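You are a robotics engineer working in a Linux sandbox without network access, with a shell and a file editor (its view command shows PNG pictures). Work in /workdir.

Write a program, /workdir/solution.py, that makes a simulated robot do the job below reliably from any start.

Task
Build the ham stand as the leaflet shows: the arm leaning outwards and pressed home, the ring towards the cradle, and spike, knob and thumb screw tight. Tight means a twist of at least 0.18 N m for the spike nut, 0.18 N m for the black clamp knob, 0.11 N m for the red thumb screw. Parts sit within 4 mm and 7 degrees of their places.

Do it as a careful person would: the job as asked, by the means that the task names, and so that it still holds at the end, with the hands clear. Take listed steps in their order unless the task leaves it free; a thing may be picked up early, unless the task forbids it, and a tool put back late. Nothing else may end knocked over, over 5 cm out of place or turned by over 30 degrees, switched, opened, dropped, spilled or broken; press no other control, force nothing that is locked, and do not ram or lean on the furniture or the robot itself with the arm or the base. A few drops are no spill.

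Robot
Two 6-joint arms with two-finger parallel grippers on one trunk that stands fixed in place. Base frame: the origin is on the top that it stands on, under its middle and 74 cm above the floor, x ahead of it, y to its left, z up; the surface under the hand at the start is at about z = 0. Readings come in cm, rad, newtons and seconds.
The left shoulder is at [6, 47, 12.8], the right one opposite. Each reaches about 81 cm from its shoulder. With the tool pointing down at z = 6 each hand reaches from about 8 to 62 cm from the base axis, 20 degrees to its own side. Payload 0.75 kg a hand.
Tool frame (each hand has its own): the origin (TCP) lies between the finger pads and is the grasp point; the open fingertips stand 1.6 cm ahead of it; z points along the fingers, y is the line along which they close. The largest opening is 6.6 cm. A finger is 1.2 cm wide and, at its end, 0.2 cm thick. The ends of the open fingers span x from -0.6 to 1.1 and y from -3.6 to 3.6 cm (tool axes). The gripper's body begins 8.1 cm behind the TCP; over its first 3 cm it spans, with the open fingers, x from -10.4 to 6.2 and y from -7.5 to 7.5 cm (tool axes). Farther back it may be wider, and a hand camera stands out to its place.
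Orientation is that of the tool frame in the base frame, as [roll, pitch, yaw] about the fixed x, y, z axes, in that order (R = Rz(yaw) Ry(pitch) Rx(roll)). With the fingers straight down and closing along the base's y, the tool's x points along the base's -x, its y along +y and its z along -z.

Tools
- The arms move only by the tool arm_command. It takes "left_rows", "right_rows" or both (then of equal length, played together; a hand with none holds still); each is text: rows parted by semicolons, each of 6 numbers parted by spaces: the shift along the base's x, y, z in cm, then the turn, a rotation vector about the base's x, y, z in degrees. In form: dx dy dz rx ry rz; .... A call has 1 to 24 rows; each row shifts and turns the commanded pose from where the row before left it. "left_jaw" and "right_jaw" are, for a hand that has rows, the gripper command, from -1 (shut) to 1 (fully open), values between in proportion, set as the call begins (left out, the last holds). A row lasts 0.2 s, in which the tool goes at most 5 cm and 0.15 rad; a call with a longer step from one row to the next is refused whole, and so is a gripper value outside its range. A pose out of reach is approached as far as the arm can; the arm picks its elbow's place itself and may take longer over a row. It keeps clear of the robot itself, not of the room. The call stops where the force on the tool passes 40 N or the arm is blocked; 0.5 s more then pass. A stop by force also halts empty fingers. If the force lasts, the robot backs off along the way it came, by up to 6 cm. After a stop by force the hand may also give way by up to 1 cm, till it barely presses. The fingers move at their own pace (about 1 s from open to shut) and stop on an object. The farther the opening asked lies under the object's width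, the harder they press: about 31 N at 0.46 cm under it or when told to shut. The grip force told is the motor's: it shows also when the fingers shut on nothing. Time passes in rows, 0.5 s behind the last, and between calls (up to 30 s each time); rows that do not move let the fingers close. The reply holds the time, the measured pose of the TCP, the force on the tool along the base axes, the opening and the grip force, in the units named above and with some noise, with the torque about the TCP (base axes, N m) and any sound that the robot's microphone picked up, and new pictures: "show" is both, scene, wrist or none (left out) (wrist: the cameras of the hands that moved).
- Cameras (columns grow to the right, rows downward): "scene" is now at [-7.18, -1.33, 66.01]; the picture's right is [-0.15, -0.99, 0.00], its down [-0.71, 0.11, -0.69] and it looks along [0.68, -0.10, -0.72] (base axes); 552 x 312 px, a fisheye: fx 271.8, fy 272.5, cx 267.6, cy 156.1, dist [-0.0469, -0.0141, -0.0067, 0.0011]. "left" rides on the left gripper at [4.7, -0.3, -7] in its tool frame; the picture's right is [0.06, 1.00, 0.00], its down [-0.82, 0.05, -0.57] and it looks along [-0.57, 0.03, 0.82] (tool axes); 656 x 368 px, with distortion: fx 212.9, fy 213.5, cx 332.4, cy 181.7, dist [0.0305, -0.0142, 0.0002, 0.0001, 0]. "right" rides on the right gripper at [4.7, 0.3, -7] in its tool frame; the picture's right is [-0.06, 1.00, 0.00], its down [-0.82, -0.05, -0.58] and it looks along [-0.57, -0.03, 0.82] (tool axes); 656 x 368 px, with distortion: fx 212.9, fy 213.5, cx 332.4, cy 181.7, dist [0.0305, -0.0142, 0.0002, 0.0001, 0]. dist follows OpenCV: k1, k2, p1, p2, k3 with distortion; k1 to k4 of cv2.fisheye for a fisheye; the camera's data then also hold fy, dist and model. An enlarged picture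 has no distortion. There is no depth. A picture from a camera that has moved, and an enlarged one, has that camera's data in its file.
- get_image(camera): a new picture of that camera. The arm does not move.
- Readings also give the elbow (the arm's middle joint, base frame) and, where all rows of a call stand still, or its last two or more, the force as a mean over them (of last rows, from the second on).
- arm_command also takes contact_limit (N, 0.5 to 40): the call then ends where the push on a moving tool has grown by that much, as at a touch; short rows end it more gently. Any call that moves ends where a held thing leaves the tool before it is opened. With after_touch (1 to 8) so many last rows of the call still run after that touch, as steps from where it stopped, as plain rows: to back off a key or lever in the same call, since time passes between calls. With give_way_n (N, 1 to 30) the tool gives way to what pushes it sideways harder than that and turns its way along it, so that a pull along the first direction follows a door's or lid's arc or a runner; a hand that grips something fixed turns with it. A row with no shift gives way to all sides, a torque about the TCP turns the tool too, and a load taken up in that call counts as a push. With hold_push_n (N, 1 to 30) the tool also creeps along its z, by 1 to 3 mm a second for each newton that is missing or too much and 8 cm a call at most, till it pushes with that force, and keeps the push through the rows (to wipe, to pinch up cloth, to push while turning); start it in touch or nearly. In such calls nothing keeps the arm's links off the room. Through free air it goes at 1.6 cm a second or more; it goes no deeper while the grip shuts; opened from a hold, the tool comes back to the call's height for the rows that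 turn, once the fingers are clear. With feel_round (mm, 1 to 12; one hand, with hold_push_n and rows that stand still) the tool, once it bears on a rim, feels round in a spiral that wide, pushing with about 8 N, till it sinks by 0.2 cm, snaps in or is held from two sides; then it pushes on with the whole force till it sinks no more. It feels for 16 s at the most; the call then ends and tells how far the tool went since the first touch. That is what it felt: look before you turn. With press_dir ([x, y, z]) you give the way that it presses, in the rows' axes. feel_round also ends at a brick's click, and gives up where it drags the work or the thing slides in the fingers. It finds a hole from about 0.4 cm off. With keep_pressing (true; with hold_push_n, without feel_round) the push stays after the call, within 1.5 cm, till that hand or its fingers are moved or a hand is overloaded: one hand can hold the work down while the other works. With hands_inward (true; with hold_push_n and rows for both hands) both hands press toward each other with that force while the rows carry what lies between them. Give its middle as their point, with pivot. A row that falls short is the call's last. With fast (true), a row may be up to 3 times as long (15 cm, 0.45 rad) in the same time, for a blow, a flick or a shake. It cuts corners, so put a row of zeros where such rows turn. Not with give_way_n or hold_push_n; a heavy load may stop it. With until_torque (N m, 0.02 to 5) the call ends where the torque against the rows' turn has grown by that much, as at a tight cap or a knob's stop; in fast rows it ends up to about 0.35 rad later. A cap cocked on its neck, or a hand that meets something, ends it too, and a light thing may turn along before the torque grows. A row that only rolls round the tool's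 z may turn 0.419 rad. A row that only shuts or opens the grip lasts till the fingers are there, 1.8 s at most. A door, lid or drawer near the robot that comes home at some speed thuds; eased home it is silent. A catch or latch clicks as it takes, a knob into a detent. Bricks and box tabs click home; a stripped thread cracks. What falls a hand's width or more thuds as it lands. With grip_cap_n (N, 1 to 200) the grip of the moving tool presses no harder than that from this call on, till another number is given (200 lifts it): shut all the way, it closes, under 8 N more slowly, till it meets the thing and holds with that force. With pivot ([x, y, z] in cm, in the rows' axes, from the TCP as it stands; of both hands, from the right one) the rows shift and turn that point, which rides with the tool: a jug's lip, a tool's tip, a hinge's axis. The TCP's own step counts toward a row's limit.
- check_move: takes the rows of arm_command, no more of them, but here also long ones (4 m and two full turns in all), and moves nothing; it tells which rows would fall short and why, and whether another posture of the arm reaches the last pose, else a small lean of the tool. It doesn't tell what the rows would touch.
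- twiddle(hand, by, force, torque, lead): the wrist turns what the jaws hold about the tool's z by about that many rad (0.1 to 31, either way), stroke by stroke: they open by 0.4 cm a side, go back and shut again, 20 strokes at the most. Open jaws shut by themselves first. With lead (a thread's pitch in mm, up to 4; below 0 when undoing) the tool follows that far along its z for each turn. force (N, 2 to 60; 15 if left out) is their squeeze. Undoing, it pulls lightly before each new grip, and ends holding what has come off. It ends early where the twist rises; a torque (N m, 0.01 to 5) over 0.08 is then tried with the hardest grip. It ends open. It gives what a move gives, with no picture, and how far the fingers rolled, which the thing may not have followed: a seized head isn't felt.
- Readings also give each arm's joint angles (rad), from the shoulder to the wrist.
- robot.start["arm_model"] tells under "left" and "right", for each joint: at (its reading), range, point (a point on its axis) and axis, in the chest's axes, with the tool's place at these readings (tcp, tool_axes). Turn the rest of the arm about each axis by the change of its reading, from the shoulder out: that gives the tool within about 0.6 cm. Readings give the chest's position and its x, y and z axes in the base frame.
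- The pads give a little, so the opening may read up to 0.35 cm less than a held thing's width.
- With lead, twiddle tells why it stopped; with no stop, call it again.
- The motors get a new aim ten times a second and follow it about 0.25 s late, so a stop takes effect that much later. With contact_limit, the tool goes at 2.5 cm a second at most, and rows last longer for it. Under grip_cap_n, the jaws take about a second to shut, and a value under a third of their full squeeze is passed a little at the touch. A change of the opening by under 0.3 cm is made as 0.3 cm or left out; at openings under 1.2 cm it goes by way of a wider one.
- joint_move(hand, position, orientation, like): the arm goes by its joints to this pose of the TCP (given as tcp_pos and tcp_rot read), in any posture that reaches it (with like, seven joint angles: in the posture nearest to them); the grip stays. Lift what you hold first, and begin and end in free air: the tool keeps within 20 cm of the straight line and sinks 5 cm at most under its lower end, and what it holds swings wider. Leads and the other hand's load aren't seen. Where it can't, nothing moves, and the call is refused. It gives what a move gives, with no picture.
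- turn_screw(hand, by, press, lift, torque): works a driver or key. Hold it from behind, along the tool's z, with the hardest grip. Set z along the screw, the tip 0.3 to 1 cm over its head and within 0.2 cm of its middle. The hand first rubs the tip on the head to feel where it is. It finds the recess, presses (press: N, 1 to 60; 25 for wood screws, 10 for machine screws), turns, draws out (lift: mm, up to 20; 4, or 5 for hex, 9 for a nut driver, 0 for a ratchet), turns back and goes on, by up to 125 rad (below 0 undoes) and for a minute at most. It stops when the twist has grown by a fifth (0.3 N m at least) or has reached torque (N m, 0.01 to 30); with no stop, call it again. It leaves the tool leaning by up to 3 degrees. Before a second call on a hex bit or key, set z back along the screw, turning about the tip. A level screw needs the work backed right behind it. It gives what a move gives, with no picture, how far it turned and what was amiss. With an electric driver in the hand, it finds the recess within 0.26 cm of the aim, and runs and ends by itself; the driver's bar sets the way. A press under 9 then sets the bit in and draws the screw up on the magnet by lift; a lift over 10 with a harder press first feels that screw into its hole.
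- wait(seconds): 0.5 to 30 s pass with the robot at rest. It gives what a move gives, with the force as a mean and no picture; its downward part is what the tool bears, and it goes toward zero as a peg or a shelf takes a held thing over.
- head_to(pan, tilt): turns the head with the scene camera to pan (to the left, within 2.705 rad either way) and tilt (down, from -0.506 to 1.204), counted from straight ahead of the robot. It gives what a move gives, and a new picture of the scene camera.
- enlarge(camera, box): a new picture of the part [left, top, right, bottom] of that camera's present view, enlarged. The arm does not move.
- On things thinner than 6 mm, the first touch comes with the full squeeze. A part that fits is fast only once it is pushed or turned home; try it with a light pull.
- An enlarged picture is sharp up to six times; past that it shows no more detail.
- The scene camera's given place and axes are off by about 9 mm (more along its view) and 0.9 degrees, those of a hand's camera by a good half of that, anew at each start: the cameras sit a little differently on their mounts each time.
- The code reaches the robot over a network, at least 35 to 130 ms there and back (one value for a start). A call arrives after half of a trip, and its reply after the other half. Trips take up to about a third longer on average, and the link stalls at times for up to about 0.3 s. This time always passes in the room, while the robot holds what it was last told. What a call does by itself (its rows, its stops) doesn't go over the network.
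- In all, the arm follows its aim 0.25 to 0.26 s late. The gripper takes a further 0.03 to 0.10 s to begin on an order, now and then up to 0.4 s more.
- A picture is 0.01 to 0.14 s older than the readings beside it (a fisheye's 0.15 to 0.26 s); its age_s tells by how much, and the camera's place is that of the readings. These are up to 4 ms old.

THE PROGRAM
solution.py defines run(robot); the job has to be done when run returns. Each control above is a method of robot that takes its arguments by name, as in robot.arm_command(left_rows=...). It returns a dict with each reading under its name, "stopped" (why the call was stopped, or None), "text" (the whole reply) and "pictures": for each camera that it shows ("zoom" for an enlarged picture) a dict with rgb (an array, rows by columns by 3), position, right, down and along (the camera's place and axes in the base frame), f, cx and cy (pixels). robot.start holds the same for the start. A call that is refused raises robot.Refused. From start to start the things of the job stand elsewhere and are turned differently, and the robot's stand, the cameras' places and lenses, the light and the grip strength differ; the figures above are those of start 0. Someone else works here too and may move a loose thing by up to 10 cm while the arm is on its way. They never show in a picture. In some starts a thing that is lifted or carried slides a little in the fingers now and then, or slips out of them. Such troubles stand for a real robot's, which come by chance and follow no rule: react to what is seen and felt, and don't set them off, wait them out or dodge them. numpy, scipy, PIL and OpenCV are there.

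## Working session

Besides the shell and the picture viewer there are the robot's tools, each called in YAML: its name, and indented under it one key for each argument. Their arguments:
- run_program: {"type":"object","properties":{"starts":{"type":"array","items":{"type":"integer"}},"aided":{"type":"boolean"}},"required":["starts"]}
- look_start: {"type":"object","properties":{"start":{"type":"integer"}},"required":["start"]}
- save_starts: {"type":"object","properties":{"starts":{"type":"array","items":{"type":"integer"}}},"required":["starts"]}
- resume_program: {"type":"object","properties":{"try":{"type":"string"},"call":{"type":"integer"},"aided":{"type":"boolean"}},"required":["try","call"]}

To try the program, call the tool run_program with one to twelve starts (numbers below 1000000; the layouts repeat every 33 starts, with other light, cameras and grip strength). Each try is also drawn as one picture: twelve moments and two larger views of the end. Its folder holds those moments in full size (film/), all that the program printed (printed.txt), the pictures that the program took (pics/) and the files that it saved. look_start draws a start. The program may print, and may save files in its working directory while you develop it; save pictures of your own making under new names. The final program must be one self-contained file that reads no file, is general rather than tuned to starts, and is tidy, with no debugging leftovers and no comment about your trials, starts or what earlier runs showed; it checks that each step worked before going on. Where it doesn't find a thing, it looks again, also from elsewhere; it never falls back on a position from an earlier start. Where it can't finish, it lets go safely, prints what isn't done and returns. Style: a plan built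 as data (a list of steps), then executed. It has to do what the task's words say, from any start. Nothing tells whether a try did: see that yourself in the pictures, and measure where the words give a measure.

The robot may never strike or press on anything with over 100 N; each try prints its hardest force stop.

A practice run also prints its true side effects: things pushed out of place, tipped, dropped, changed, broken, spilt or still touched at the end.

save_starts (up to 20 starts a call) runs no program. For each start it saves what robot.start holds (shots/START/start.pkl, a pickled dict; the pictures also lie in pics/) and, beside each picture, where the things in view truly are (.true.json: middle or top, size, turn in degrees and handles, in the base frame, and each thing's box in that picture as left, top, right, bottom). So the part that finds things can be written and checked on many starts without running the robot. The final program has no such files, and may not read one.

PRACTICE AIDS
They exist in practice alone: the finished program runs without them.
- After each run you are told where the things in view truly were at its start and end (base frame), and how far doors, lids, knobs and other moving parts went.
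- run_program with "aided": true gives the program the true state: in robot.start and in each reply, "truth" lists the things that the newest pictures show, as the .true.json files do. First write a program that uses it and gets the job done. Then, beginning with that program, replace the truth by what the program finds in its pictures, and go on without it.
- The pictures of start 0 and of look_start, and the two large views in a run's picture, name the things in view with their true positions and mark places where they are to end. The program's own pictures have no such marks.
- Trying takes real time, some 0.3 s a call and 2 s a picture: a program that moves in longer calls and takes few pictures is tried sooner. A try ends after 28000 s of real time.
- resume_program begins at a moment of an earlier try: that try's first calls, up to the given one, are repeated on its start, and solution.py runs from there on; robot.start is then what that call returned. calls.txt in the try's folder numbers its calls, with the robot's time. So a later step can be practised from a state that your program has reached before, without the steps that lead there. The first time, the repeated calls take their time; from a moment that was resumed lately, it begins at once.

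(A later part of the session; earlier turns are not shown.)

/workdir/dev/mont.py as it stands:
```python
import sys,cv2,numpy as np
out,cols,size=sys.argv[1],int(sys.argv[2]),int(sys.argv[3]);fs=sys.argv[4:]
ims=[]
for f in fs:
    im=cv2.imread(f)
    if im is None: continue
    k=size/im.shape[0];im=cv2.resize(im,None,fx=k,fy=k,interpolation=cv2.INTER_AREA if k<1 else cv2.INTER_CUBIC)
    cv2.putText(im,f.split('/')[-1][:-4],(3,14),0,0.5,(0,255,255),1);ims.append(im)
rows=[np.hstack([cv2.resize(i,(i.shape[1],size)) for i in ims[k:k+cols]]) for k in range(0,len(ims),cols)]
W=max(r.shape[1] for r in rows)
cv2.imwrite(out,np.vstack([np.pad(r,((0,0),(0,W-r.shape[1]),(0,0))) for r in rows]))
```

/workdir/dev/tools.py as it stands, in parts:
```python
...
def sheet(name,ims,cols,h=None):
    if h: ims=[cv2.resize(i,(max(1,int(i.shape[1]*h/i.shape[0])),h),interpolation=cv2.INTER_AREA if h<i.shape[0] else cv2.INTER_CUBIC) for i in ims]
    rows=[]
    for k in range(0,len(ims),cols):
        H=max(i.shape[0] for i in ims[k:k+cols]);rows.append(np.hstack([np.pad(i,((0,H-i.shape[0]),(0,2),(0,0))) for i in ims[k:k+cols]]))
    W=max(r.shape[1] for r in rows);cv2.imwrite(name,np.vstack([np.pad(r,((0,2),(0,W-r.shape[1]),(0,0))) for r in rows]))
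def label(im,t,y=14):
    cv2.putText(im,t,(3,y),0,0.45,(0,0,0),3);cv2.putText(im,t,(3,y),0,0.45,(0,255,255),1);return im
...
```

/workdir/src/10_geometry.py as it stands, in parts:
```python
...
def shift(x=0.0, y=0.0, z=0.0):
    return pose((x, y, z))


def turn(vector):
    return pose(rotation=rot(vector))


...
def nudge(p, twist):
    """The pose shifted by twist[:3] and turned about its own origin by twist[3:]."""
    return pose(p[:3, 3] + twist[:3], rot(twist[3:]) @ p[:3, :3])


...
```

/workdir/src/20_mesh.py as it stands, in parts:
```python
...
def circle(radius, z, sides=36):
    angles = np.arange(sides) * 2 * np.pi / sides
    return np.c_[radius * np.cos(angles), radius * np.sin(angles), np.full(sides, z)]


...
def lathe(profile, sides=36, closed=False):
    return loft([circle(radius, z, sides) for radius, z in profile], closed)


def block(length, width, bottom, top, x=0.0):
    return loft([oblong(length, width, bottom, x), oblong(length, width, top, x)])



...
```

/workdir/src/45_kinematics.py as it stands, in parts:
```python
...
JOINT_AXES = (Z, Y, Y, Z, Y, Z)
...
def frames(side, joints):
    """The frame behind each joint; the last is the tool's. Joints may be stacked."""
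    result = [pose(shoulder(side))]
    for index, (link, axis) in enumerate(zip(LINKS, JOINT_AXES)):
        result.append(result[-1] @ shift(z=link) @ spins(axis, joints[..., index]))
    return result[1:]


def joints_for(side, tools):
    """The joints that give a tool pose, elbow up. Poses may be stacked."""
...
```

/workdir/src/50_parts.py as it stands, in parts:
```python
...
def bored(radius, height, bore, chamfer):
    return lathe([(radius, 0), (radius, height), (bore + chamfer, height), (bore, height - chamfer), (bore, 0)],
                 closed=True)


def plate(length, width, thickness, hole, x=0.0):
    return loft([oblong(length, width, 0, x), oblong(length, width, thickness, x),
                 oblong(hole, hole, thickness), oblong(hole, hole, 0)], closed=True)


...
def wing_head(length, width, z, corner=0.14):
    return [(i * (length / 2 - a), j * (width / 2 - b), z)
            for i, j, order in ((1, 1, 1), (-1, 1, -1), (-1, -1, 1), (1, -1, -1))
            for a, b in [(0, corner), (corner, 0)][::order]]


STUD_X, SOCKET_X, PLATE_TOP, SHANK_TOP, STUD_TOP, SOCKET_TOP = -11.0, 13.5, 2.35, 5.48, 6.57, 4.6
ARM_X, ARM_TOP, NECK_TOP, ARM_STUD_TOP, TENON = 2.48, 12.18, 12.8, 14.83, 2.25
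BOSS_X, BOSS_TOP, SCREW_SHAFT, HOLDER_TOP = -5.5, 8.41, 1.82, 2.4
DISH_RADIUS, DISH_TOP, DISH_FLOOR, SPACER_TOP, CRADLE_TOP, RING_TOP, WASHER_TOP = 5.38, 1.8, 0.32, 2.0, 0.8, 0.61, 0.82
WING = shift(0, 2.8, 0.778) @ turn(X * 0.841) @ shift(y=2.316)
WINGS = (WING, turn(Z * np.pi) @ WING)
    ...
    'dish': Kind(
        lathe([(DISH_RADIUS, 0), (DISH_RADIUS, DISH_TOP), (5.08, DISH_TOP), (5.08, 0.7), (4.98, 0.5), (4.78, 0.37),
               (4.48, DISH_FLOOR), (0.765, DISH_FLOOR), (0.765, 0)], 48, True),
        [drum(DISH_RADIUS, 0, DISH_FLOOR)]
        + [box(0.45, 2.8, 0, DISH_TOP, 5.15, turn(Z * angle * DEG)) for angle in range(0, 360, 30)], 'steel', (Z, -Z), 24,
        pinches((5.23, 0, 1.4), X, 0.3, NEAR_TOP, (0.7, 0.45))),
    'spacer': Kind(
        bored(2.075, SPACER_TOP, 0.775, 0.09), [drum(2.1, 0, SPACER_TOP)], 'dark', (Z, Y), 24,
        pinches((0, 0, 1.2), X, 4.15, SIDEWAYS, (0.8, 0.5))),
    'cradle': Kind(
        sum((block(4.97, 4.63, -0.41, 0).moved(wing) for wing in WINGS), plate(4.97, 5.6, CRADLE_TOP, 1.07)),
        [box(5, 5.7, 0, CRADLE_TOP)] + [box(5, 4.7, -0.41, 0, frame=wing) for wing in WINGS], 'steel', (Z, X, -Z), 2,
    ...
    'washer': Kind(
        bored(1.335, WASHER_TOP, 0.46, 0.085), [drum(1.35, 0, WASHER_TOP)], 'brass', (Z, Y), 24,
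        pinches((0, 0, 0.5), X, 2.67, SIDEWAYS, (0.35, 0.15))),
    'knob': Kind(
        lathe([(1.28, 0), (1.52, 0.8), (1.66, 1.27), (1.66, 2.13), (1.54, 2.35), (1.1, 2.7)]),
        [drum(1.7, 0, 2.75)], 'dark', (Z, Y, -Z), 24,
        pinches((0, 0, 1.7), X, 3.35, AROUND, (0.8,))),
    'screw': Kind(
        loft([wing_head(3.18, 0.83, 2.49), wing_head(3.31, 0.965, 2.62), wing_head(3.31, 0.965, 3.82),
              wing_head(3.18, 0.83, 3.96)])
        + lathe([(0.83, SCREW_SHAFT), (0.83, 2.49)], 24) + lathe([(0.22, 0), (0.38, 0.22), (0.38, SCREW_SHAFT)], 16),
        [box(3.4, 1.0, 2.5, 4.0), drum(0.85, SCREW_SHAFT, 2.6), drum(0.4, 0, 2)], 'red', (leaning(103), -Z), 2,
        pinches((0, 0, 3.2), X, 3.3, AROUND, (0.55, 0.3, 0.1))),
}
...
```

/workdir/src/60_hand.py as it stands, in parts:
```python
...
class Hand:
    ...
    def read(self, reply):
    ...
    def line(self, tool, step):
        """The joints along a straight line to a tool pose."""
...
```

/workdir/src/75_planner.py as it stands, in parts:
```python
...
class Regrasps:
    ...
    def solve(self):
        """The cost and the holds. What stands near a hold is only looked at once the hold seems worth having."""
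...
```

run_program:
  starts: [8]

```text
start 8: the program ran to its end; ended at 436 s after 208 calls; force stops 0; side effects: none; picture: runs/016_start8/film.png
truly, at the start (base frame, cm): slate stand base middle [26.0, 0.0, 3.3], turned -90.0 degrees; steel drip dish middle [32.9, 30.2, 1.0], turned -88.0 degrees; black spacer middle [31.7, 44.1, 1.0], turned 86.0 degrees; steel ham cradle middle [0.5, 19.5, 2.1], turned 37.0 degrees; hoof ring middle [22.2, -48.4, 4.3], turned -127.0 degrees; thick brass washer middle [12.1, -24.3, 0.5], turned 120.0 degrees; spike nut middle [46.6, 27.5, 1.3], turned -82.0 degrees; wooden stand arm middle [39.1, -10.6, 1.7], turned 164.0 degrees; black clamp knob middle [47.1, -32.0, 1.4], turned -60.0 degrees; red thumb screw middle [44.8, -23.8, 0.9], turned -158.0 degrees; leaflet middle [56.1, 2.2, 13.3], turned -90.0 degrees; small parts holder middle [34.5, -30.0, 1.2], turned 180.0 degrees
truly, at the end (base frame, cm): slate stand base middle [26.0, 0.0, 3.3], turned -90.0 degrees; steel drip dish middle [26.0, 10.9, 3.3], turned -120.0 degrees; black spacer middle [26.1, 11.0, 3.7], turned 70.0 degrees; steel ham cradle middle [26.0, 11.0, 6.8], turned 89.0 degrees; hoof ring middle [22.2, -48.4, 4.3], turned -127.0 degrees; thick brass washer middle [12.1, -24.3, 0.5], turned 120.0 degrees; spike nut middle [26.0, 11.0, 8.0], turned -21.0 degrees; wooden stand arm middle [39.1, -10.6, 1.7], turned 164.0 degrees; black clamp knob middle [47.1, -32.0, 1.4], turned -60.0 degrees; red thumb screw middle [44.8, -23.8, 0.9], turned -158.0 degrees; leaflet middle [56.1, 2.2, 13.3], turned -90.0 degrees; small parts holder middle [34.5, -30.0, 1.2], turned 180.0 degrees
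51: picked nut
nut plan l(47, 57 t10) l(48, 57 t45) l(23, 32 t45) l(22, 32 t 0) l(b 26, 11 t 0)
   #29 left nut sup 0.59 surp 1.8 d [ 0.06 -0.01 -0.02] [-0.   0.2  0.3]
   #30 left nut sup 0.58 surp 1.8 d [-0.35 -0.15  0.12] [-0.3 -0.2 -0.2]
== mark 159: put nut
nut plan l(48, 56 t45) l(23, 32 t45) l(22, 32 t 0) l(b 26, 11 t 0)
   #31 left nut sup 0.70 surp 1.6 d [-0.03 -0.15  0.03] [-0.5 -0.2  0.6]
   #32 left nut sup 0.70 surp 1.0 d [ 0.03  0.   -0.01] [-0.2 -0.2  0.3]
   #33 left nut sup 0.86 surp 0.5 d [-0.04  0.04 -0.02] [ 0.4 -0.8  0.3]
== mark 175: picked nut
nut plan l(37, 56 t45) l(36, 56 t 0) l(b 26, 11 t 0)
   #34 left nut sup 0.75 surp 0.4 d [ 0.   -0.    0.02] [ 0.   0.2 -0.6]
   #35 left nut sup 0.82 surp 2.3 d [0.03 0.   0.23] [-0.3  0.7  0.3]
== mark 184: put nut
nut plan l(36, 56 t 0) l(b 26, 11 t 0)
   #36 left nut sup 0.68 surp 1.5 d [-0.03 -0.04  0.07] [ 0.2 -0.8  0.4]
   #37 left nut sup 0.70 surp 1.6 d [ 0.01 -0.04  0.01] [ 0.2 -0.9  0.1]
   #38 left nut sup 0.73 surp 0.7 d [-0.02  0.02  0.01] [ 0.4 -1.2 -1.6]
== mark 194: picked nut
nut plan l(b 26, 11 t 1)
   #39 left nut sup 0.86 surp 0.7 d [-0.01  0.01 -0.07] [-0.1 -0.1 -0.2]
   #39 left base sup 0.80 surp 1.6 d [ 0.08 -0.03 -0.08] [-0.1  0.   0. ]
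   #39 left dish sup 0.98 surp 1.2 d [-0.01 -0.01  0.08] [-0.1 -0.   0. ]
   #39 left cradle sup 0.71 surp 1.4 d [0.   0.03 0.07] [-0.2  0.1  0.1]
   nut over gate [0.04 0.01 1.42] axis [-0.   0.3] yaw -30.0 F [6.5, -13.5, -1.1] [0.24, -0.01, -0.01] op 2.42
   nut through gate 0.65 [-0.01 -0.02  0.97] axis [-0.2 -0.3] yaw -30.0 F [3.6, -4.6, 8.7] [0.06, 0.3, 0.06] op 2.42
   nut felt [ 0.03 -0.01  0.83] axis [-1.9 -1.4] yaw -29.2 F [-0.6, 2.1, 3.3] [-0.39, -0.07, 0.01] op 2.46
== mark 202: nut on stud
fingers rolled: 3.002 | strokes: 2
   nut twiddled [-0.19 -0.03  0.56] axis [0. 1.] yaw 158.3 F [0.8, -0.5, 4.6] [-0.26, -0.03, 0.09] op 3.86
   #40 left cradle sup 0.75 surp 1.6 d [-0.02 -0.03  0.04] [ 0.5  0.3 -0.1]
   STOPPED the arm has no room for the strokes
fingers rolled: 1.344 | strokes: 4 | stopped: the arm has no room for the strokes
   nut twiddled [-0.21 -0.21  0.52] axis [1.  1.8] yaw 135.3 F [-2.6, 5.1, 0.8] [-0.26, -0.05, 0.11] op 2.5
   #41 left cradle sup 0.81 surp 1.0 d [-0.   -0.01 -0.02] [ 0.2  0.1 -0.1]
fingers rolled: 8.43 | strokes: 4
   nut twiddled [-0.37 -0.38  0.12] axis [0.7 0.6] yaw 144.1 F [3.8, -6.6, 1.6] [0.25, 0.01, -0.06] op 6.59
   #42 left cradle sup 0.81 surp 2.2 d [-0.02  0.    0.01] [ 0.2  0.2 -0.5]
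```

```bash
cd /workdir && R=runs/016_start8; sed -n 15,80p $R/printed.txt | cut -c1-170; tail -12 $R/calls.txt; python dev/mont.py tmp/a.png 4 330 $R/v029.jpg $R/v030.jpg $R/v033.jpg $R/v035.jpg $R/v039.jpg $R/v040.jpg $R/v041.jpg $R/v042.jpg
cat > tmp/t.py <<'EOF'
exec(open('/workdir/dev/tools.py').read())
import matplotlib
EOF
cat > dev/fric.py <<'EOF'
exec(open('/workdir/dev/tools.py').read())
def jac(side,q):
    F=frames(side,q);p=F[5][:3,3];return np.array([np.r_[np.cross(f[:3,:3]@a,p-f[:3,3])/100,f[:3,:3]@a] for f,a in zip(F,JOINT_AXES)]).T
def load(run):
    L=pickle.load(open(f'/workdir/runs/{run}/log.pkl','rb'))
    for e in L: e['tau']=jac(e['side'],e['q']).T@e['w']
    return L
if __name__=='__main__':
    L=load(sys.argv[1]);ims=[]
    for j in range(6):
        im=np.full((300,400,3),255,'uint8');T=np.array([e['tau'][j] for e in L]);sc=np.percentile(abs(T),95)*1.5
        for e in L:
            d=(e['q']-e['q0'])[j]*1000;x=200+np.sign(d)*np.log1p(abs(d))*28
            cv2.circle(im,(int(x),int(150-e['tau'][j]/sc*150)),2,(255,0,0) if e['side']=='left' else (0,0,255),-1)
        cv2.line(im,(0,150),(400,150),(0,0,0));cv2.line(im,(200,0),(200,300),(0,0,0));ims.append(label(im,f'j{j} +-{sc:.2f} Nm'))
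    sheet('tmp/b.png',ims,3)
EOF
python dev/fric.py 016_start8
```

```text
== mark 35: calibrated
dish plan l(30, 26 t 0) l(b 21,  9 t 0)
   #11 left dish sup 0.72 surp 2.4 d [-0.08  0.05  0.36] [ 0.5  0.4 -0.6]
   #12 left dish sup 0.71 surp 1.5 d [-0.01  0.01  0.06] [-0.1  0.3 -0.2]
   #13 left dish sup 0.76 surp 0.8 d [ 0.17 -0.13  0.03] [-0.3  0.1 -1.8]
== mark 49: picked dish
dish plan l(b 21,  9 t 1)
   #14 left dish sup 0.76 surp 0.5 d [-0.   -0.01 -0.05] [-0.1  0.3  0.3]
   #14 left base sup 0.56 surp 1.4 d [ 0.21 -0.06  0.03] [-0.1 -0.2 -0.1]
   dish over gate [ 0.08 -0.03  4.55] axis [-0.4  0.2] yaw -30.0 F [-3.0, 5.9, -4.2] [-0.22, -0.14, -0.02] op 0.27
   dish through gate 3.77 [0.33 0.16 4.29] axis [-0.9 -0.3] yaw -30.0 F [0.1, -1.5, 3.7] [0.15, 0.24, 0.05] op 0.27
   STOPPED stopped in row 3 (left hand): it sank and bears again, or is held from two sides; the commanded pose is now the measured one
   dish felt [0.63 0.12 2.23] axis [-0.7 -1.8] yaw -29.3 F [-0.9, 2.0, 1.1] [-0.04, -0.33, 0.03] op 0.43
   dish over gate [-0.02 -0.11  3.46] axis [ 0.3 -0.4] yaw -29.6 F [0.0, 0.8, 1.8] [-0.25, 0.03, 0.02] op 0.27
   dish through gate 2.68 [ 0.21 -0.    2.73] axis [-0.1  0.3] yaw -30.2 F [1.0, -1.4, 4.8] [0.22, 0.03, -0.04] op 0.27
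   dish down [0.19 0.03 0.32] axis [-0.7  0. ] yaw -29.9 F [-0.9, -0.9, 16.2] [0.23, 0.24, 0.07] op 0.27
   #15 left dish sup 0.82 surp 3.1 d [-0.01 -0.07  0.37] [ 0.6  0.5 -0.6]
== mark 70: put dish
spacer plan l(32, 44 t 0) l(b 26, 11 t 0)
   #16 left spacer sup 0.73 surp 2.5 d [-0.12  0.   -0.25] [-0.1 -1.4  0.2]
   #17 left spacer sup 0.68 surp 1.3 d [-0.04  0.03  0.04] [-0.   0.1  0.4]
   #18 left spacer sup 0.68 surp 0.4 d [ 0.01 -0.01  0.02] [-0.2  0.9 -0.2]
== mark 80: picked spacer
spacer plan l(b 26, 11 t 1)
   #19 left spacer sup 0.69 surp 1.1 d [ 0.05 -0.   -0.04] [-0.2 -1.  -0.1]
   #19 left base sup 0.80 surp 1.8 d [ 0.16 -0.   -0.05] [-0.   0.2  0.1]
   #19 left dish sup 0.96 surp 3.0 d [ 0.02 -0.02  0.22] [-0.3 -0.2 -0. ]
   spacer over gate [0.03 0.03 4.24] axis [-0.2  0. ] yaw 149.8 F [-2.0, 2.8, 0.0] [-0.16, -0.2, -0.03] op 4.1
   spacer through gate 3.45 [-0.06 -0.05  3.65] axis [-0.  -0.1] yaw 150.4 F [1.4, -1.7, 4.9] [0.13, 0.17, 0.01] op 4.1
   STOPPED stopped in row 3 (left hand): it sank and bears again, or is held from two sides; the commanded pose is now the measured one
   spacer felt [ 0.03  0.07 -0.41] axis [-0.5 -0.6] yaw 151.3 F [-0.7, 0.0, 2.7] [0.19, -0.13, -0.05] op 4.02
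   spacer over gate [-0.02 -0.13  3.1 ] axis [0.1 0. ] yaw 149.6 F [6.0, -11.7, -2.3] [-0.25, -0.03, 0.08] op 4.02
   spacer through gate 2.36 [0.07 0.13 2.62] axis [-0.7 -0.5] yaw 150.4 F [0.8, -2.6, 2.7] [0.14, -0.02, -0.08] op 4.02
   spacer felt [ 0.11  0.17 -0.4 ] axis [-0.2  0.1] yaw 150.9 F [-7.7, 14.5, 9.6] [0.08, -0.05, 0.15] op 4.02
   spacer down [ 0.11  0.17 -0.4 ] axis [-0.1 -0.2] yaw 150.4 F [1.7, -1.3, 4.1] [-0.17, 0.16, 0.12] op 4.02
   #20 left spacer sup 0.73 surp 1.8 d [ 0.05 -0.03  0.15] [ 0.  -0.   0.1]
== mark 103: put spacer
cradle plan l( 1, 19 t10) l(b 26, 11 t10)
   #21 left cradle sup 0.74 surp 0.9 d [-0.03 -0.02 -0.09] [-0.2 -0.3  0.4]
   #22 left cradle sup 0.70 surp 0.9 d [ 0.02 -0.03  0.01] [-0.1  0.   0.1]
   #23 left cradle sup 0.84 surp 0.4 d [ 0.03 -0.01  0.04] [-0.   0.1  0.3]
== mark 116: picked cradle
cradle plan l(b 26, 11 t10)
   #24 left cradle sup 0.77 surp 0.7 d [-0.02 -0.   -0.07] [0.2 0.2 0.1]
   #24 left base sup 0.73 surp 1.6 d [ 0.07  0.04 -0.09] [0.2 0.2 0.1]
   #24 left dish sup 0.94 surp 1.3 d [-0.07 -0.    0.03] [-0.1  0.1  0.1]
   #24 left spacer sup 0.86 surp 1.8 d [0.09 0.01 0.03] [-0.1 -0.3 -0.1]
   cradle over gate [0.03 0.04 2.15] axis [-0.  -0.2] yaw -179.7 F [-2.7, 6.1, -6.0] [-0.03, 0.08, 0.05] op 4.95
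   cradle through gate 1.45 [ 0.21 -0.01  1.65] axis [-0.4 -0.2] yaw 179.7 F [0.3, -1.7, 3.8] [0.25, 0.0, 0.0] op 4.95
   cradle over gate [ 0.03 -0.03  1.1 ] axis [-0.1 -0. ] yaw -180.0 F [5.3, -12.7, -4.6] [-0.19, -0.12, -0.04] op 4.95
   cradle through gate 0.36 [0.1  0.13 0.74] axis [-0.9 -0.2] yaw 179.9 F [1.6, -4.0, 1.1] [0.21, 0.18, 0.07] op 4.95
   STOPPED stopped in row 3 (left hand): it sank and bears again, or is held from two sides; the commanded pose is now the measured one
   cradle felt [-0.03  0.08  0.09] axis [-1.  -0.7] yaw 179.9 F [-0.4, 1.2, 2.7] [0.15, -0.08, 0.0] op 4.95
   cradle down [-0.05  0.04  0.07] axis [-0.3 -0.3] yaw 179.7 F [-4.2, 10.5, 3.9] [-0.06, -0.3, -0.09] op 4.95
   #25 left cradle sup 0.73 surp 1.9 d [-0.01  0.04  0.16] [-0.1 -0.3 -0.4]
== mark 140: put cradle
nut plan l(46, 29 t10) l(47, 57 t10) l(48, 57 t45) l(37, 56 t45) l(36, 56 t 0) l(b 26, 11 t 0)
   #26 left nut sup 0.70 surp 1.0 d [-0.04  0.01  0.11] [-0.4 -0.6  1.1]
   #27 left nut sup 0.67 surp 1.0 d [-0.02 -0.01  0.02] [ 0.3 -1.1  0.1]
   #28 left nut sup 0.64 surp 1.0 d [-0.03 -0.03  0.06] [ 0.  -2.2 -0.2]
== mark 151: picked nut
nut plan l(47, 57 t10) l(48, 57 t45) l(23, 32 t45) l(22, 32 t 0) l(b 26, 11 t 0)
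   #29 left nut sup 0.59 surp 1.8 d [ 0.06 -0.01 -0.02] [-0.   0.2  0.3]
   #30 left nut sup 0.58 surp 1.8 d [-0.35 -0.15  0.12] [-0.3 -0.2 -0.2]
== mark 159: put nut
nut plan l(48, 56 t45) l(23, 32 t45) l(22, 32 t 0) l(b 26, 11 t 0)
197 292.8 s arm_command
198 292.8 s enlarge
199 294.5 s arm_command
200 295.3 s arm_command
201 296.2 s arm_command
202 313.0 s arm_command
203 320.9 s twiddle
204 321.0 s enlarge
205 357.9 s twiddle
206 358.0 s enlarge
207 435.9 s twiddle
208 435.9 s enlarge
```

View /workdir/tmp/a.png

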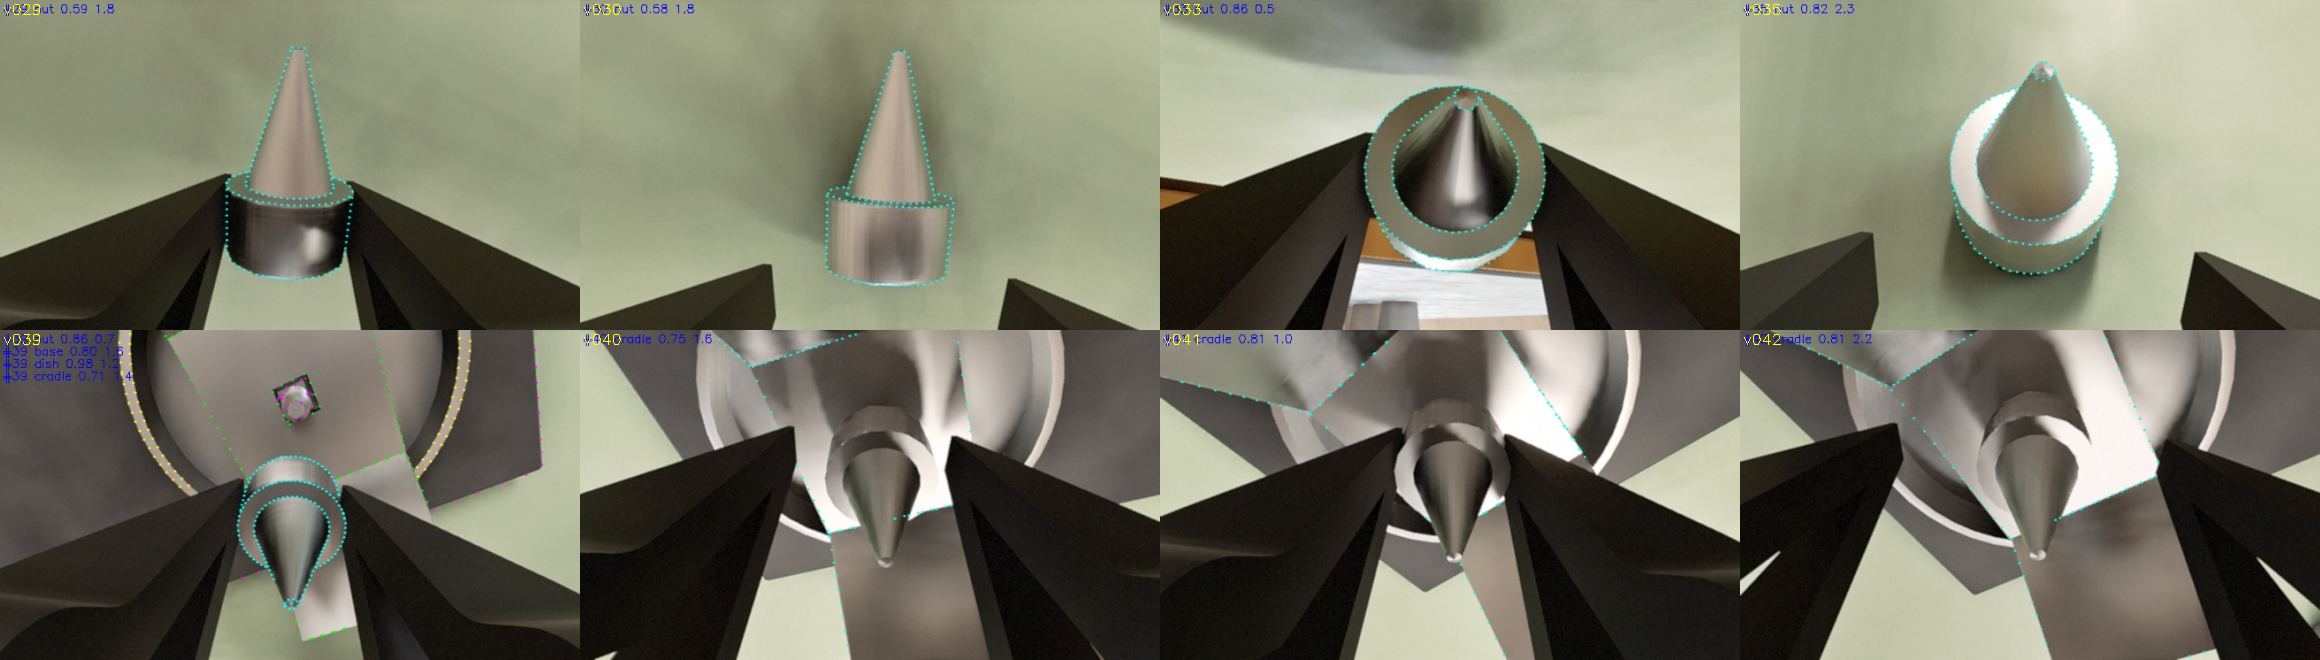

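View /workdir/tmp/b.png

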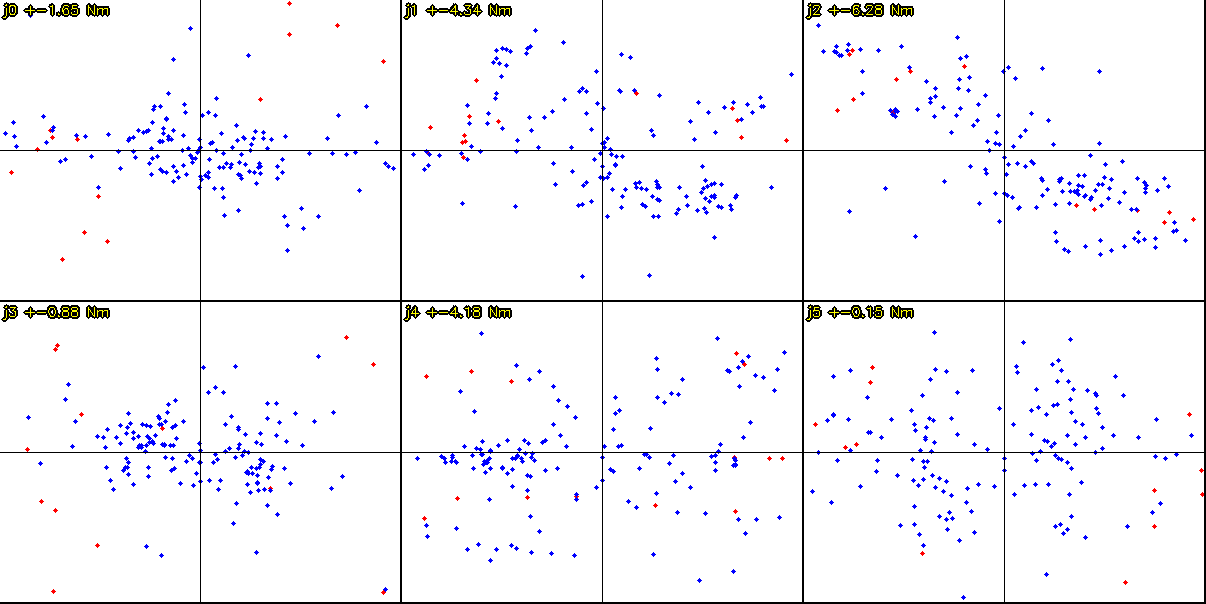

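```bash
cd /workdir && python - <<'EOF'
s=open('src/50_parts.py').read()
for a,b in [("-11.0, 13.5, 2.35, 5.48, 6.57, 4.6","-11.0, 13.5, 2.3, 5.46, 6.55, 4.55"),("2.48, 12.18, 12.8, 14.83, 2.25","2.48, 12.2, 12.82, 14.88, 2.25"),
 ("-5.5, 8.41, 1.82, 2.4","-5.5, 8.41, 1.87, 2.4"),("5.38, 1.8, 0.32, 2.0, 0.8, 0.61, 0.82","5.45, 1.9, 0.4, 2.0, 0.8, 0.61, 0.835"),
 ("shift(0, 2.8, 0.778) @ turn(X * 0.841) @ shift(y=2.316)","shift(0, 2.818, 0.783) @ turn(X * 0.841) @ shift(y=2.33)"),
 ("""(5.08, DISH_TOP), (5.08, 0.7), (4.98, 0.5), (4.78, 0.37),
               (4.48, DISH_FLOOR), (0.765, DISH_FLOOR), (0.765, 0)]""","""(5.14, DISH_TOP), (5.14, 0.8), (5.04, 0.6), (4.84, 0.47),
               (4.54, DISH_FLOOR), (0.775, DISH_FLOOR), (0.775, 0)]"""),("DISH_TOP, 5.15,","DISH_TOP, 5.22,"),("(5.23, 0, 1.4)","(5.3, 0, 1.5)"),
 ("bored(2.075, SPACER_TOP, 0.775","bored(2.1, SPACER_TOP, 0.785"),("X, 4.15,","X, 4.2,"),("block(4.97, 4.63","block(5, 4.66"),("plate(4.97, 5.6, CRADLE_TOP, 1.07)","plate(5, 5.63, CRADLE_TOP, 1.074)"),
 ("bored(1.335, WASHER_TOP, 0.46,","bored(1.35, WASHER_TOP, 0.465,"),("X, 2.67,","X, 2.7,"),
 ("[(1.28, 0), (1.52, 0.8), (1.66, 1.27), (1.66, 2.13), (1.54, 2.35), (1.1, 2.7)]","[(1.31, 0), (1.56, 0.82), (1.7, 1.3), (1.7, 2.18), (1.58, 2.41), (1.13, 2.77)]"),("(0, 0, 1.7), X, 3.35","(0, 0, 1.75), X, 3.4"),
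 ("""wing_head(3.18, 0.83, 2.49), wing_head(3.31, 0.965, 2.62), wing_head(3.31, 0.965, 3.82),
              wing_head(3.18, 0.83, 3.96)""","""wing_head(3.26, 0.85, 2.55), wing_head(3.4, 0.99, 2.69), wing_head(3.4, 0.99, 3.92),
              wing_head(3.26, 0.85, 4.06)"""),("lathe([(0.83, SCREW_SHAFT), (0.83, 2.49)], 24) + lathe([(0.22, 0), (0.38, 0.22), (0.38, SCREW_SHAFT)], 16)","lathe([(0.853, SCREW_SHAFT), (0.853, 2.55)], 24) + lathe([(0.23, 0), (0.39, 0.23), (0.39, SCREW_SHAFT)], 16)"),
 ("(0, 0, 3.2), X, 3.3","(0, 0, 3.3), X, 3.4")]:
    assert a in s,a
    s=s.replace(a,b)
open('src/50_parts.py','w').write(s)
EOF
cat > tmp/t.py <<'EOF'
exec(open('/workdir/dev/fric.py').read().split("if __name__")[0])
L=[e for e in load('016_start8') if not e['stopped'] and len(e['rows'])>1 and 'feel_round' not in e['o'] and e['side']=='left']
# direction of each joint in the last row
S=[];W=[];Q=[]
for e in L:
    t1=e['told'];r=e['rows'][-1];t0=nudge(t1,-r);d=joints_for('left',t1)-joints_for('left',t0)
    e['d']=d
for e in L[:70]:
    J=jac('left',e['q']);print(e['n'],np.sign(e['d']).astype(int),(e['d']*1000).round().astype(int),'Jv',(J[:3].T@e['w'][:3]).round(1),'Jw',(J[3:].T@e['w'][3:]).round(2))
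EOF
python tmp/t.py | cut -c1-170 | head -48
```

```text
3 [-1 -1  1  1 -1  1] [-14 -37  72   2 -56  90] Jv [-0.1 -0.3 -4.  -0.1 -2.5  0. ] Jw [0.   0.19 0.19 0.1  0.19 0.02]
4 [-1 -1  1  1 -1  1] [-14 -37  72   1 -57  90] Jv [-0.1 -0.5 -3.9 -0.  -2.3  0. ] Jw [ 0.03  0.19  0.19 -0.1   0.19 -0.05]
6 [ 1  1 -1 -1  1  1] [  4  16 -22  -5   6 114] Jv [0.  1.1 3.7 0.  1.9 0. ] Jw [-0.02 -0.26 -0.26  0.05 -0.26  0.03]
7 [ 1  1 -1 -1  1  1] [  2  17 -24  -1   9 111] Jv [-0.7  1.7  4.5 -0.1  2.5  0. ] Jw [ 0.01 -0.15 -0.15  0.1  -0.15  0.03]
8 [ 1  1 -1 -1  1  1] [  4  16 -22  -5   7 114] Jv [-0.2  1.6  4.6  0.1  2.6  0. ] Jw [ 0.05 -0.21 -0.21  0.07 -0.21 -0.01]
10 [-1  1 -1 -1 -1 -1] [ -1  12  -2 -24 -29 -87] Jv [0.2 0.3 2.3 0.2 1.5 0. ] Jw [-0.07  0.22  0.22  0.16  0.22  0.08]
11 [-1  1 -1 -1 -1 -1] [ -1  12  -1 -25 -30 -87] Jv [ 0.1 -1.1  0.8  0.1  0.9  0. ] Jw [-0.12  0.22  0.22  0.1   0.24  0.08]
13 [ 1  1 -1  1  1 -1] [  4  13 -25  13  62 -84] Jv [-0.7  1.1  4.4  0.   3.   0. ] Jw [ 0.09 -0.2  -0.2  -0.15 -0.21 -0.04]
14 [ 1  1 -1  1  1 -1] [  4  13 -26  14  62 -85] Jv [-0.2  1.3  4.3  0.1  2.9  0. ] Jw [ 0.05 -0.2  -0.2  -0.11 -0.2   0.  ]
16 [ 1 -1  1  1  1 -1] [ 53 -51  30   5   6 -27] Jv [-0.   0.  -4.3 -0.2 -3.5  0. ] Jw [ 0.   -0.09 -0.09 -0.09 -0.09  0.03]
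17 [ 1 -1  1  1  1 -1] [ 51 -49  27   6   8 -29] Jv [-0.1  0.1 -2.8 -0.1 -1.7  0. ] Jw [-0.04 -0.22 -0.22 -0.12 -0.22  0.04]
18 [ 1 -1  1  1  1 -1] [ 52 -50  28   6   8 -28] Jv [-0.   0.2 -2.2 -0.  -1.3  0. ] Jw [-0.02 -0.26 -0.26 -0.12 -0.26  0.01]
36 [-1  1  1  1 -1 -1] [-64  39  28   0 -66 -10] Jv [ 0.1 -1.1 -1.2  0.  -0.2  0. ] Jw [-0.02 -0.03 -0.03  0.01 -0.03  0.02]
37 [-1  1  1  1 -1 -1] [-64  38  28   0 -66 -10] Jv [ 0.3 -1.6 -2.   0.2 -0.5  0. ] Jw [-0.02  0.21  0.21 -0.01  0.21  0.02]
39 [-1  1  1  1 -1  1] [ -2  18  11   2 -26   0] Jv [ 0.2 -1.4 -1.9  0.1 -0.5  0. ] Jw [ 0.01  0.19  0.19  0.02  0.19 -0.01]
41 [-1  1  1  1 -1  1] [  0  19  10   0 -27   0] Jv [ 0.1 -2.  -2.1  0.1 -0.4  0. ] Jw [ 0.07  0.21  0.21 -0.07  0.21 -0.07]
48 [-1 -1 -1 -1  1 -1] [  0 -17 -10   0  26   0] Jv [-0.   2.7  1.9 -0.  -0.1  0. ] Jw [-0.03 -0.22 -0.22  0.   -0.22  0.03]
50 [-1  1 -1  1  1  1] [-48  36 -87   1  49  15] Jv [ 0.   1.5  4.3 -0.   2.3  0. ] Jw [ 0.07 -0.17 -0.17 -0.16 -0.17 -0.08]
51 [-1  1 -1  1  1  1] [-49  36 -86   1  49  15] Jv [-0.1  1.6  4.6 -0.1  2.7  0. ] Jw [-0.02 -0.17 -0.17 -0.02 -0.18  0.02]
53 [-1 -1  1  1 -1 -1] [-23 -28  58   3 -30 -23] Jv [ 0.2 -0.1 -4.3  0.1 -3.   0. ] Jw [ 0.01  0.25  0.25 -0.16  0.24 -0.01]
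58 [-1  1  1  1 -1 -1] [-1  6  6  3 -9 -2] Jv [-0.2 -1.6 -1.5 -0.1 -0.3  0. ] Jw [ 0.05  0.23  0.23 -0.18  0.23 -0.05]
66 [ 1  1  1 -1 -1  1] [  4   5   6  -4 -12   9] Jv [ 0.2 -2.1 -1.9  0.1 -0.4  0. ] Jw [-0.04  0.22  0.22  0.06  0.22  0.04]
67 [ 1  1  1  1 -1 -1] [  0  11  11   0 -21   0] Jv [-0.5 -6.7 -4.5 -0.1 -0.2  0. ] Jw [ 0.07  0.3   0.3  -0.16  0.3  -0.07]
69 [-1 -1 -1  1  1 -1] [  0 -20 -20   0  40   0] Jv [-0.   2.7  1.9 -0.   0.   0. ] Jw [-0.03 -0.22 -0.22  0.13 -0.22  0.03]
71 [ 1 -1  1  1 -1 -1] [ 65 -30  35   1  -5 -11] Jv [-0.2 -0.7 -3.7 -0.1 -2.   0. ] Jw [ 0.04  0.24  0.24 -0.1   0.24 -0.04]
72 [ 1  1  1  1 -1  1] [   0   44   56    0 -101    0] Jv [ 0.1 -1.2 -1.7  0.1 -0.3  0. ] Jw [ 0.    0.23  0.23 -0.05  0.23  0.  ]
74 [-1  1  1 -1 -1 -1] [ -1  28  20   0 -49  -3] Jv [ 0.2 -1.5 -1.8  0.1 -0.3  0. ] Jw [-0.01  0.18  0.18  0.    0.18  0.01]
76 [ 1  1  1  1 -1 -1] [  2  22  12   2 -35  -7] Jv [-0.1 -1.6 -2.2 -0.  -0.6  0. ] Jw [-0.07  0.2   0.2   0.07  0.2   0.07]
81 [-1  1 -1  1  1 -1] [-62  24 -52   1  27 -32] Jv [ 0.2  1.5  4.3 -0.   2.3  0. ] Jw [ 0.   -0.21 -0.21 -0.09 -0.21 -0.01]
82 [-1  1 -1  1  1 -1] [-62  24 -53   1  27 -32] Jv [0.2 1.4 4.4 0.  2.5 0. ] Jw [ 0.01 -0.2  -0.2  -0.12 -0.21 -0.02]
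84 [-1 -1  1 -1 -1 -1] [ -6 -14  53 -13 -35  -5] Jv [-0.   0.1 -3.9 -0.  -2.8  0. ] Jw [-0.03  0.19  0.19  0.14  0.19  0.03]
90 [-1  1  1  1 -1 -1] [ -1   5   6   1 -10  -3] Jv [ 0.2 -2.1 -2.1  0.1 -0.4  0. ] Jw [ 0.01  0.2   0.2  -0.08  0.2  -0.01]
92 [ 1 -1 -1 -1  1  1] [  1 -15 -21  -1  40   8] Jv [ 0.1  3.2  1.9  0.  -0.2  0. ] Jw [-0.04 -0.22 -0.22  0.13 -0.22  0.04]
98 [ 1  1  1 -1 -1 -1] [  1   6   5   0 -12  -2] Jv [-0.2 -1.3 -1.6 -0.1 -0.5  0. ] Jw [-0.08  0.11  0.11  0.11  0.11  0.08]
102 [ 1 -1 -1 -1  1  1] [  0 -19 -20   0  39   0] Jv [-0.1  3.1  1.8 -0.1 -0.2  0. ] Jw [-0.02 -0.21 -0.21  0.03 -0.21  0.02]
104 [-1 -1  1  1 -1 -1] [-11 -97  67  13  -3  -3] Jv [ 0.2 -0.6 -3.5  0.3 -2.   0. ] Jw [-0.01  0.08  0.08 -0.07  0.08  0.  ]
105 [ 1  1  1  1 -1 -1] [  2  37  66  10 -93 -19] Jv [ 0.2 -1.2 -1.7  0.3 -0.3  0. ] Jw [ 0.07  0.15  0.15 -0.09  0.16 -0.05]
106 [-1  1  1  1 -1 -1] [  0  37  56   9 -92 -17] Jv [ 0.  -1.4 -1.9  0.2 -0.4  0. ] Jw [ 0.09  0.12  0.12 -0.09  0.13 -0.07]
108 [ 1  1  1  1 -1 -1] [  2  31  14  13 -45 -14] Jv [-0.1 -1.8 -2.5  0.2 -0.7  0. ] Jw [ 0.11  0.2   0.2  -0.11  0.2  -0.08]
112 [ 1  1  1  1 -1 -1] [  9  26   7   3 -31  -5] Jv [-0.4 -1.8 -2.   0.  -0.5  0. ] Jw [ 0.13  0.26  0.26 -0.13  0.26 -0.09]
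117 [ 1 -1  1  1  1  1] [ 74 -65   8  11  20   4] Jv [-0.4  0.1 -2.3  0.1 -1.6  0. ] Jw [-0.09 -0.23 -0.23 -0.1  -0.24  0.01]
118 [ 1  1 -1 -1 -1 -1] [  4  95 -67  -5  -1 -25] Jv [ 0.5  1.9  5.  -0.3  2.9  0. ] Jw [0.02 0.25 0.25 0.1  0.25 0.03]
119 [ 1  1  1  1 -1 -1] [  0  14  50   3 -64 -11] Jv [-0.4 -1.2 -1.4 -0.  -0.5  0. ] Jw [ 0.03  0.19  0.19 -0.11  0.19 -0.01]
121 [ 1 -1  1  1 -1  1] [ 11 -34  57   2 -22   6] Jv [-0.8  0.9 -4.   0.  -3.2  0. ] Jw [ 0.09  0.19  0.19 -0.15  0.2  -0.07]
122 [ 1 -1  1  1 -1  1] [ 13 -33  51   1 -18   9] Jv [-0.9  0.6 -3.9 -0.  -2.9  0. ] Jw [0.02 0.19 0.19 0.12 0.2  0.02]
128 [ 1  1  1 -1 -1  1] [  0   4   6  -1 -10   2] Jv [-0.2 -1.7 -1.6  0.1 -0.4  0. ] Jw [0.   0.23 0.23 0.09 0.23 0.05]
135 [ 1  1  1  1 -1 -1] [  0   6   5   1 -10  -2] Jv [-0.2 -0.7 -1.8  0.1 -0.9  0. ] Jw [ 0.07  0.27  0.27 -0.1   0.27 -0.03]
139 [-1 -1 -1 -1  1  1] [ -5 -21 -18  -3  39   2] Jv [-0.1  2.7  1.6 -0.2 -0.1  0. ] Jw [-0.1  -0.21 -0.21  0.13 -0.21  0.07]
```

```bash
cd /workdir && cat > dev/fric.py <<'EOF'
exec(open('/workdir/dev/tools.py').read())
def jac(side,q):
    F=frames(side,q);p=F[5][:3,3];return np.array([np.r_[np.cross(f[:3,:3]@a,p-f[:3,3])/100,f[:3,:3]@a] for f,a in zip(F,JOINT_AXES)]).T
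def torques(side,q,w):
    J=jac(side,q);V=J[:3];t=J[3:,3:].T@w[3:]
    return -np.r_[np.linalg.solve(V[:,:3],V@V.T@w[:3]-V[:,3:]@t),t]
def load(run):
    L=pickle.load(open(f'/workdir/runs/{run}/log.pkl','rb'))
    for e in L:
        e['tau']=torques(e['side'],e['q'],e['w']);t1=e['told'];e['d']=joints_for(e['side'],t1)-joints_for(e['side'],nudge(t1,-e['rows'][-1]))
        t=frames(e['side'],e['aim0'])[5]
        for r in e['rows']: t=nudge(t,r)
        e['aim']=joints_for(e['side'],t)
    return L
def plot(L,fx,fy,name,log=True):
    ims=[]
    for j in range(6):
        im=np.full((300,400,3),255,'uint8');T=np.array([fy(e)[j] for e in L]);sc=np.percentile(abs(T),93)*1.5;D=np.array([fx(e)[j] for e in L]);sx=np.percentile(abs(D),93)*1.3
        for e,d,t in zip(L,D,T):
            x=200+(np.sign(d)*np.log1p(abs(d))*35 if log else d/sx*200)
            cv2.circle(im,(int(x),int(150-t/sc*150)),2,(255,0,0) if e['side']=='left' else (0,0,255),-1)
        cv2.line(im,(0,150),(400,150),(0,0,0));cv2.line(im,(200,0),(200,300),(0,0,0));ims.append(label(im,f'j{j} y+-{sc:.2f} x+-{sx:.1f}'))
    return ims
if __name__=='__main__':
    L=[e for e in load(sys.argv[1]) if not e['stopped'] and 'feel_round' not in e['o']]
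    a=plot(L,lambda e:1000*(e['d'] if len(e['rows'])>1 else e['q']-e['q0']),lambda e:e['tau'],'')
    S=[e for e in L if len(e['rows'])<3 and abs(e['rows']).max()>0]
    b=plot(S,lambda e:e['tau'],lambda e:1000*(e['aim']-e['q']),'',False)
    sheet('tmp/b.png',a+b,3)
EOF
python dev/fric.py 016_start8
```

```text
(no output)
```

View /workdir/tmp/b.png

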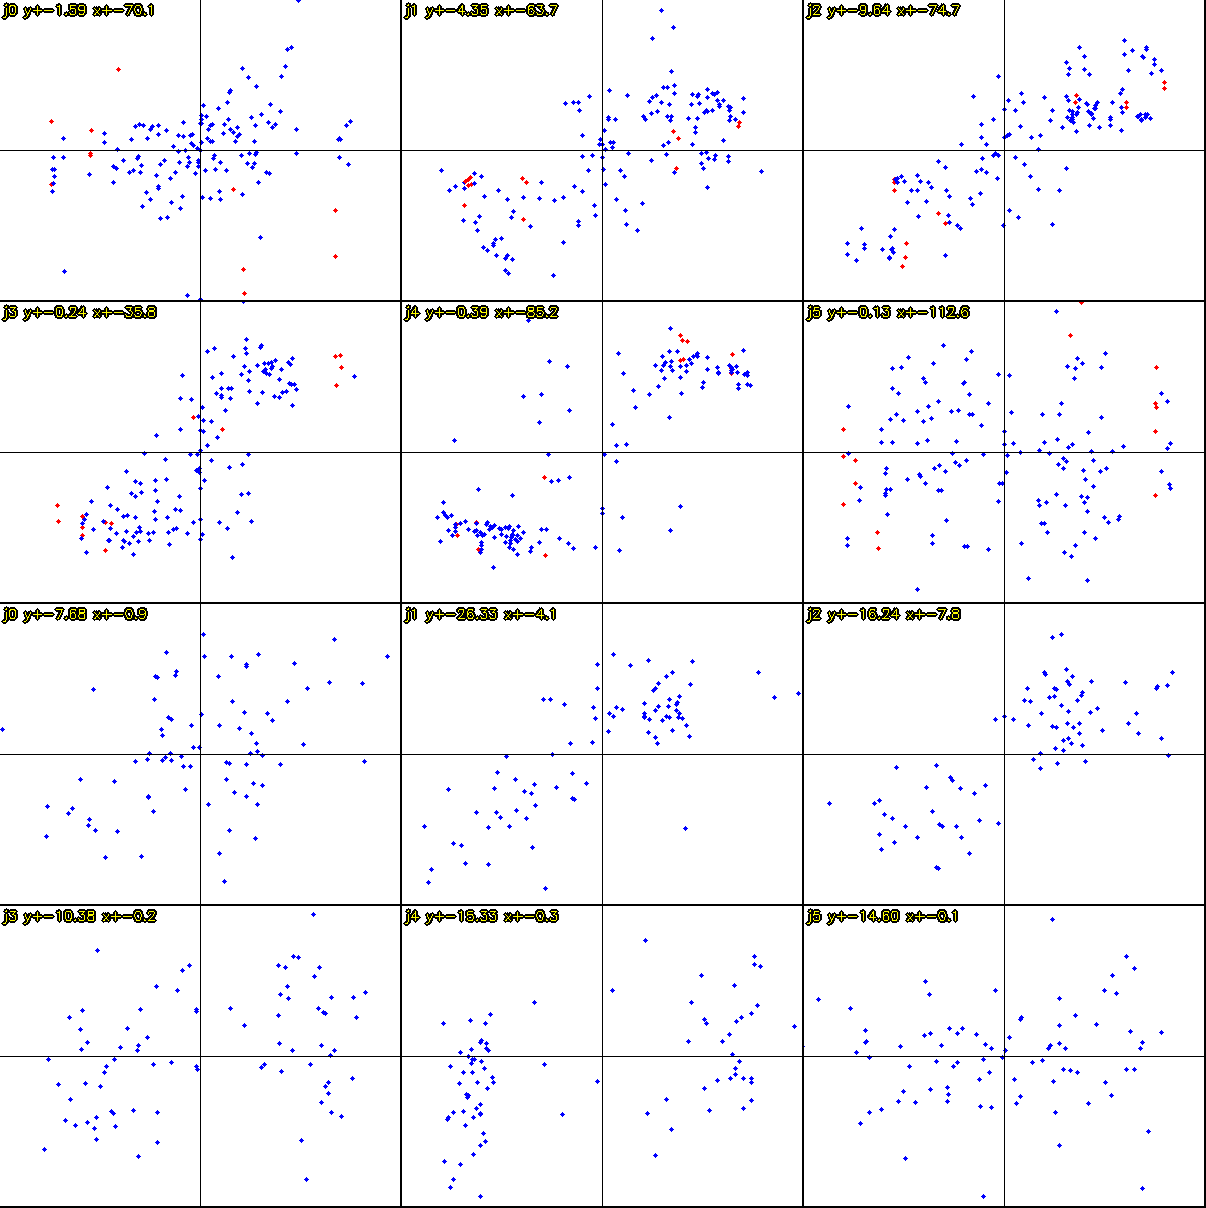

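```bash
cd /workdir && python - <<'EOF'
s=open('dev/fric.py').read()
s=s.replace("J=jac(side,q);V=J[:3];t=J[3:,3:].T@w[3:]\n    return -np.r_[np.linalg.solve(V[:,:3],V@V.T@w[:3]-V[:,3:]@t),t]",
"F=frames(side,q);p=F[3][:3,3];A=[f[:3,:3]@a for f,a in zip(F,JOINT_AXES)]\n    return -np.r_[[np.cross(A[j],p-F[j][:3,3])@w[:3]/100 for j in range(3)],[A[j]@w[3:] for j in (3,4,5)]]")
open('dev/fric.py','w').write(s)
EOF
python dev/fric.py 016_start8; cat > tmp/t.py <<'EOF'
exec(open('/workdir/dev/fric.py').read().split("if __name__")[0])
L=[e for e in load('016_start8') if not e['stopped'] and 'feel_round' not in e['o'] and len(e['rows'])>1]
S=np.array([np.r_[np.tanh(e['d']*300),1] for e in L]);T=np.array([e['tau'] for e in L])
B=np.linalg.lstsq(S,T,rcond=None)[0];print(B.T);print((T-S@B).std(0))
EOF
python tmp/t.py
```

```text
[[ 0.131 -0.009 -0.032  0.068 -0.025  0.022  0.025]
 [-0.283  1.799  0.073  0.115 -0.117 -0.023 -0.65 ]
 [-0.031  0.057  1.427  0.077 -0.247 -0.034 -0.258]
 [ 0.004  0.003  0.006  0.12   0.001 -0.002 -0.003]
 [-0.015  0.001  0.011 -0.001  0.216 -0.009  0.003]
 [-0.003  0.003 -0.002  0.039 -0.003  0.016  0.001]]
[0.197 0.87  0.423 0.067 0.061 0.039]
```

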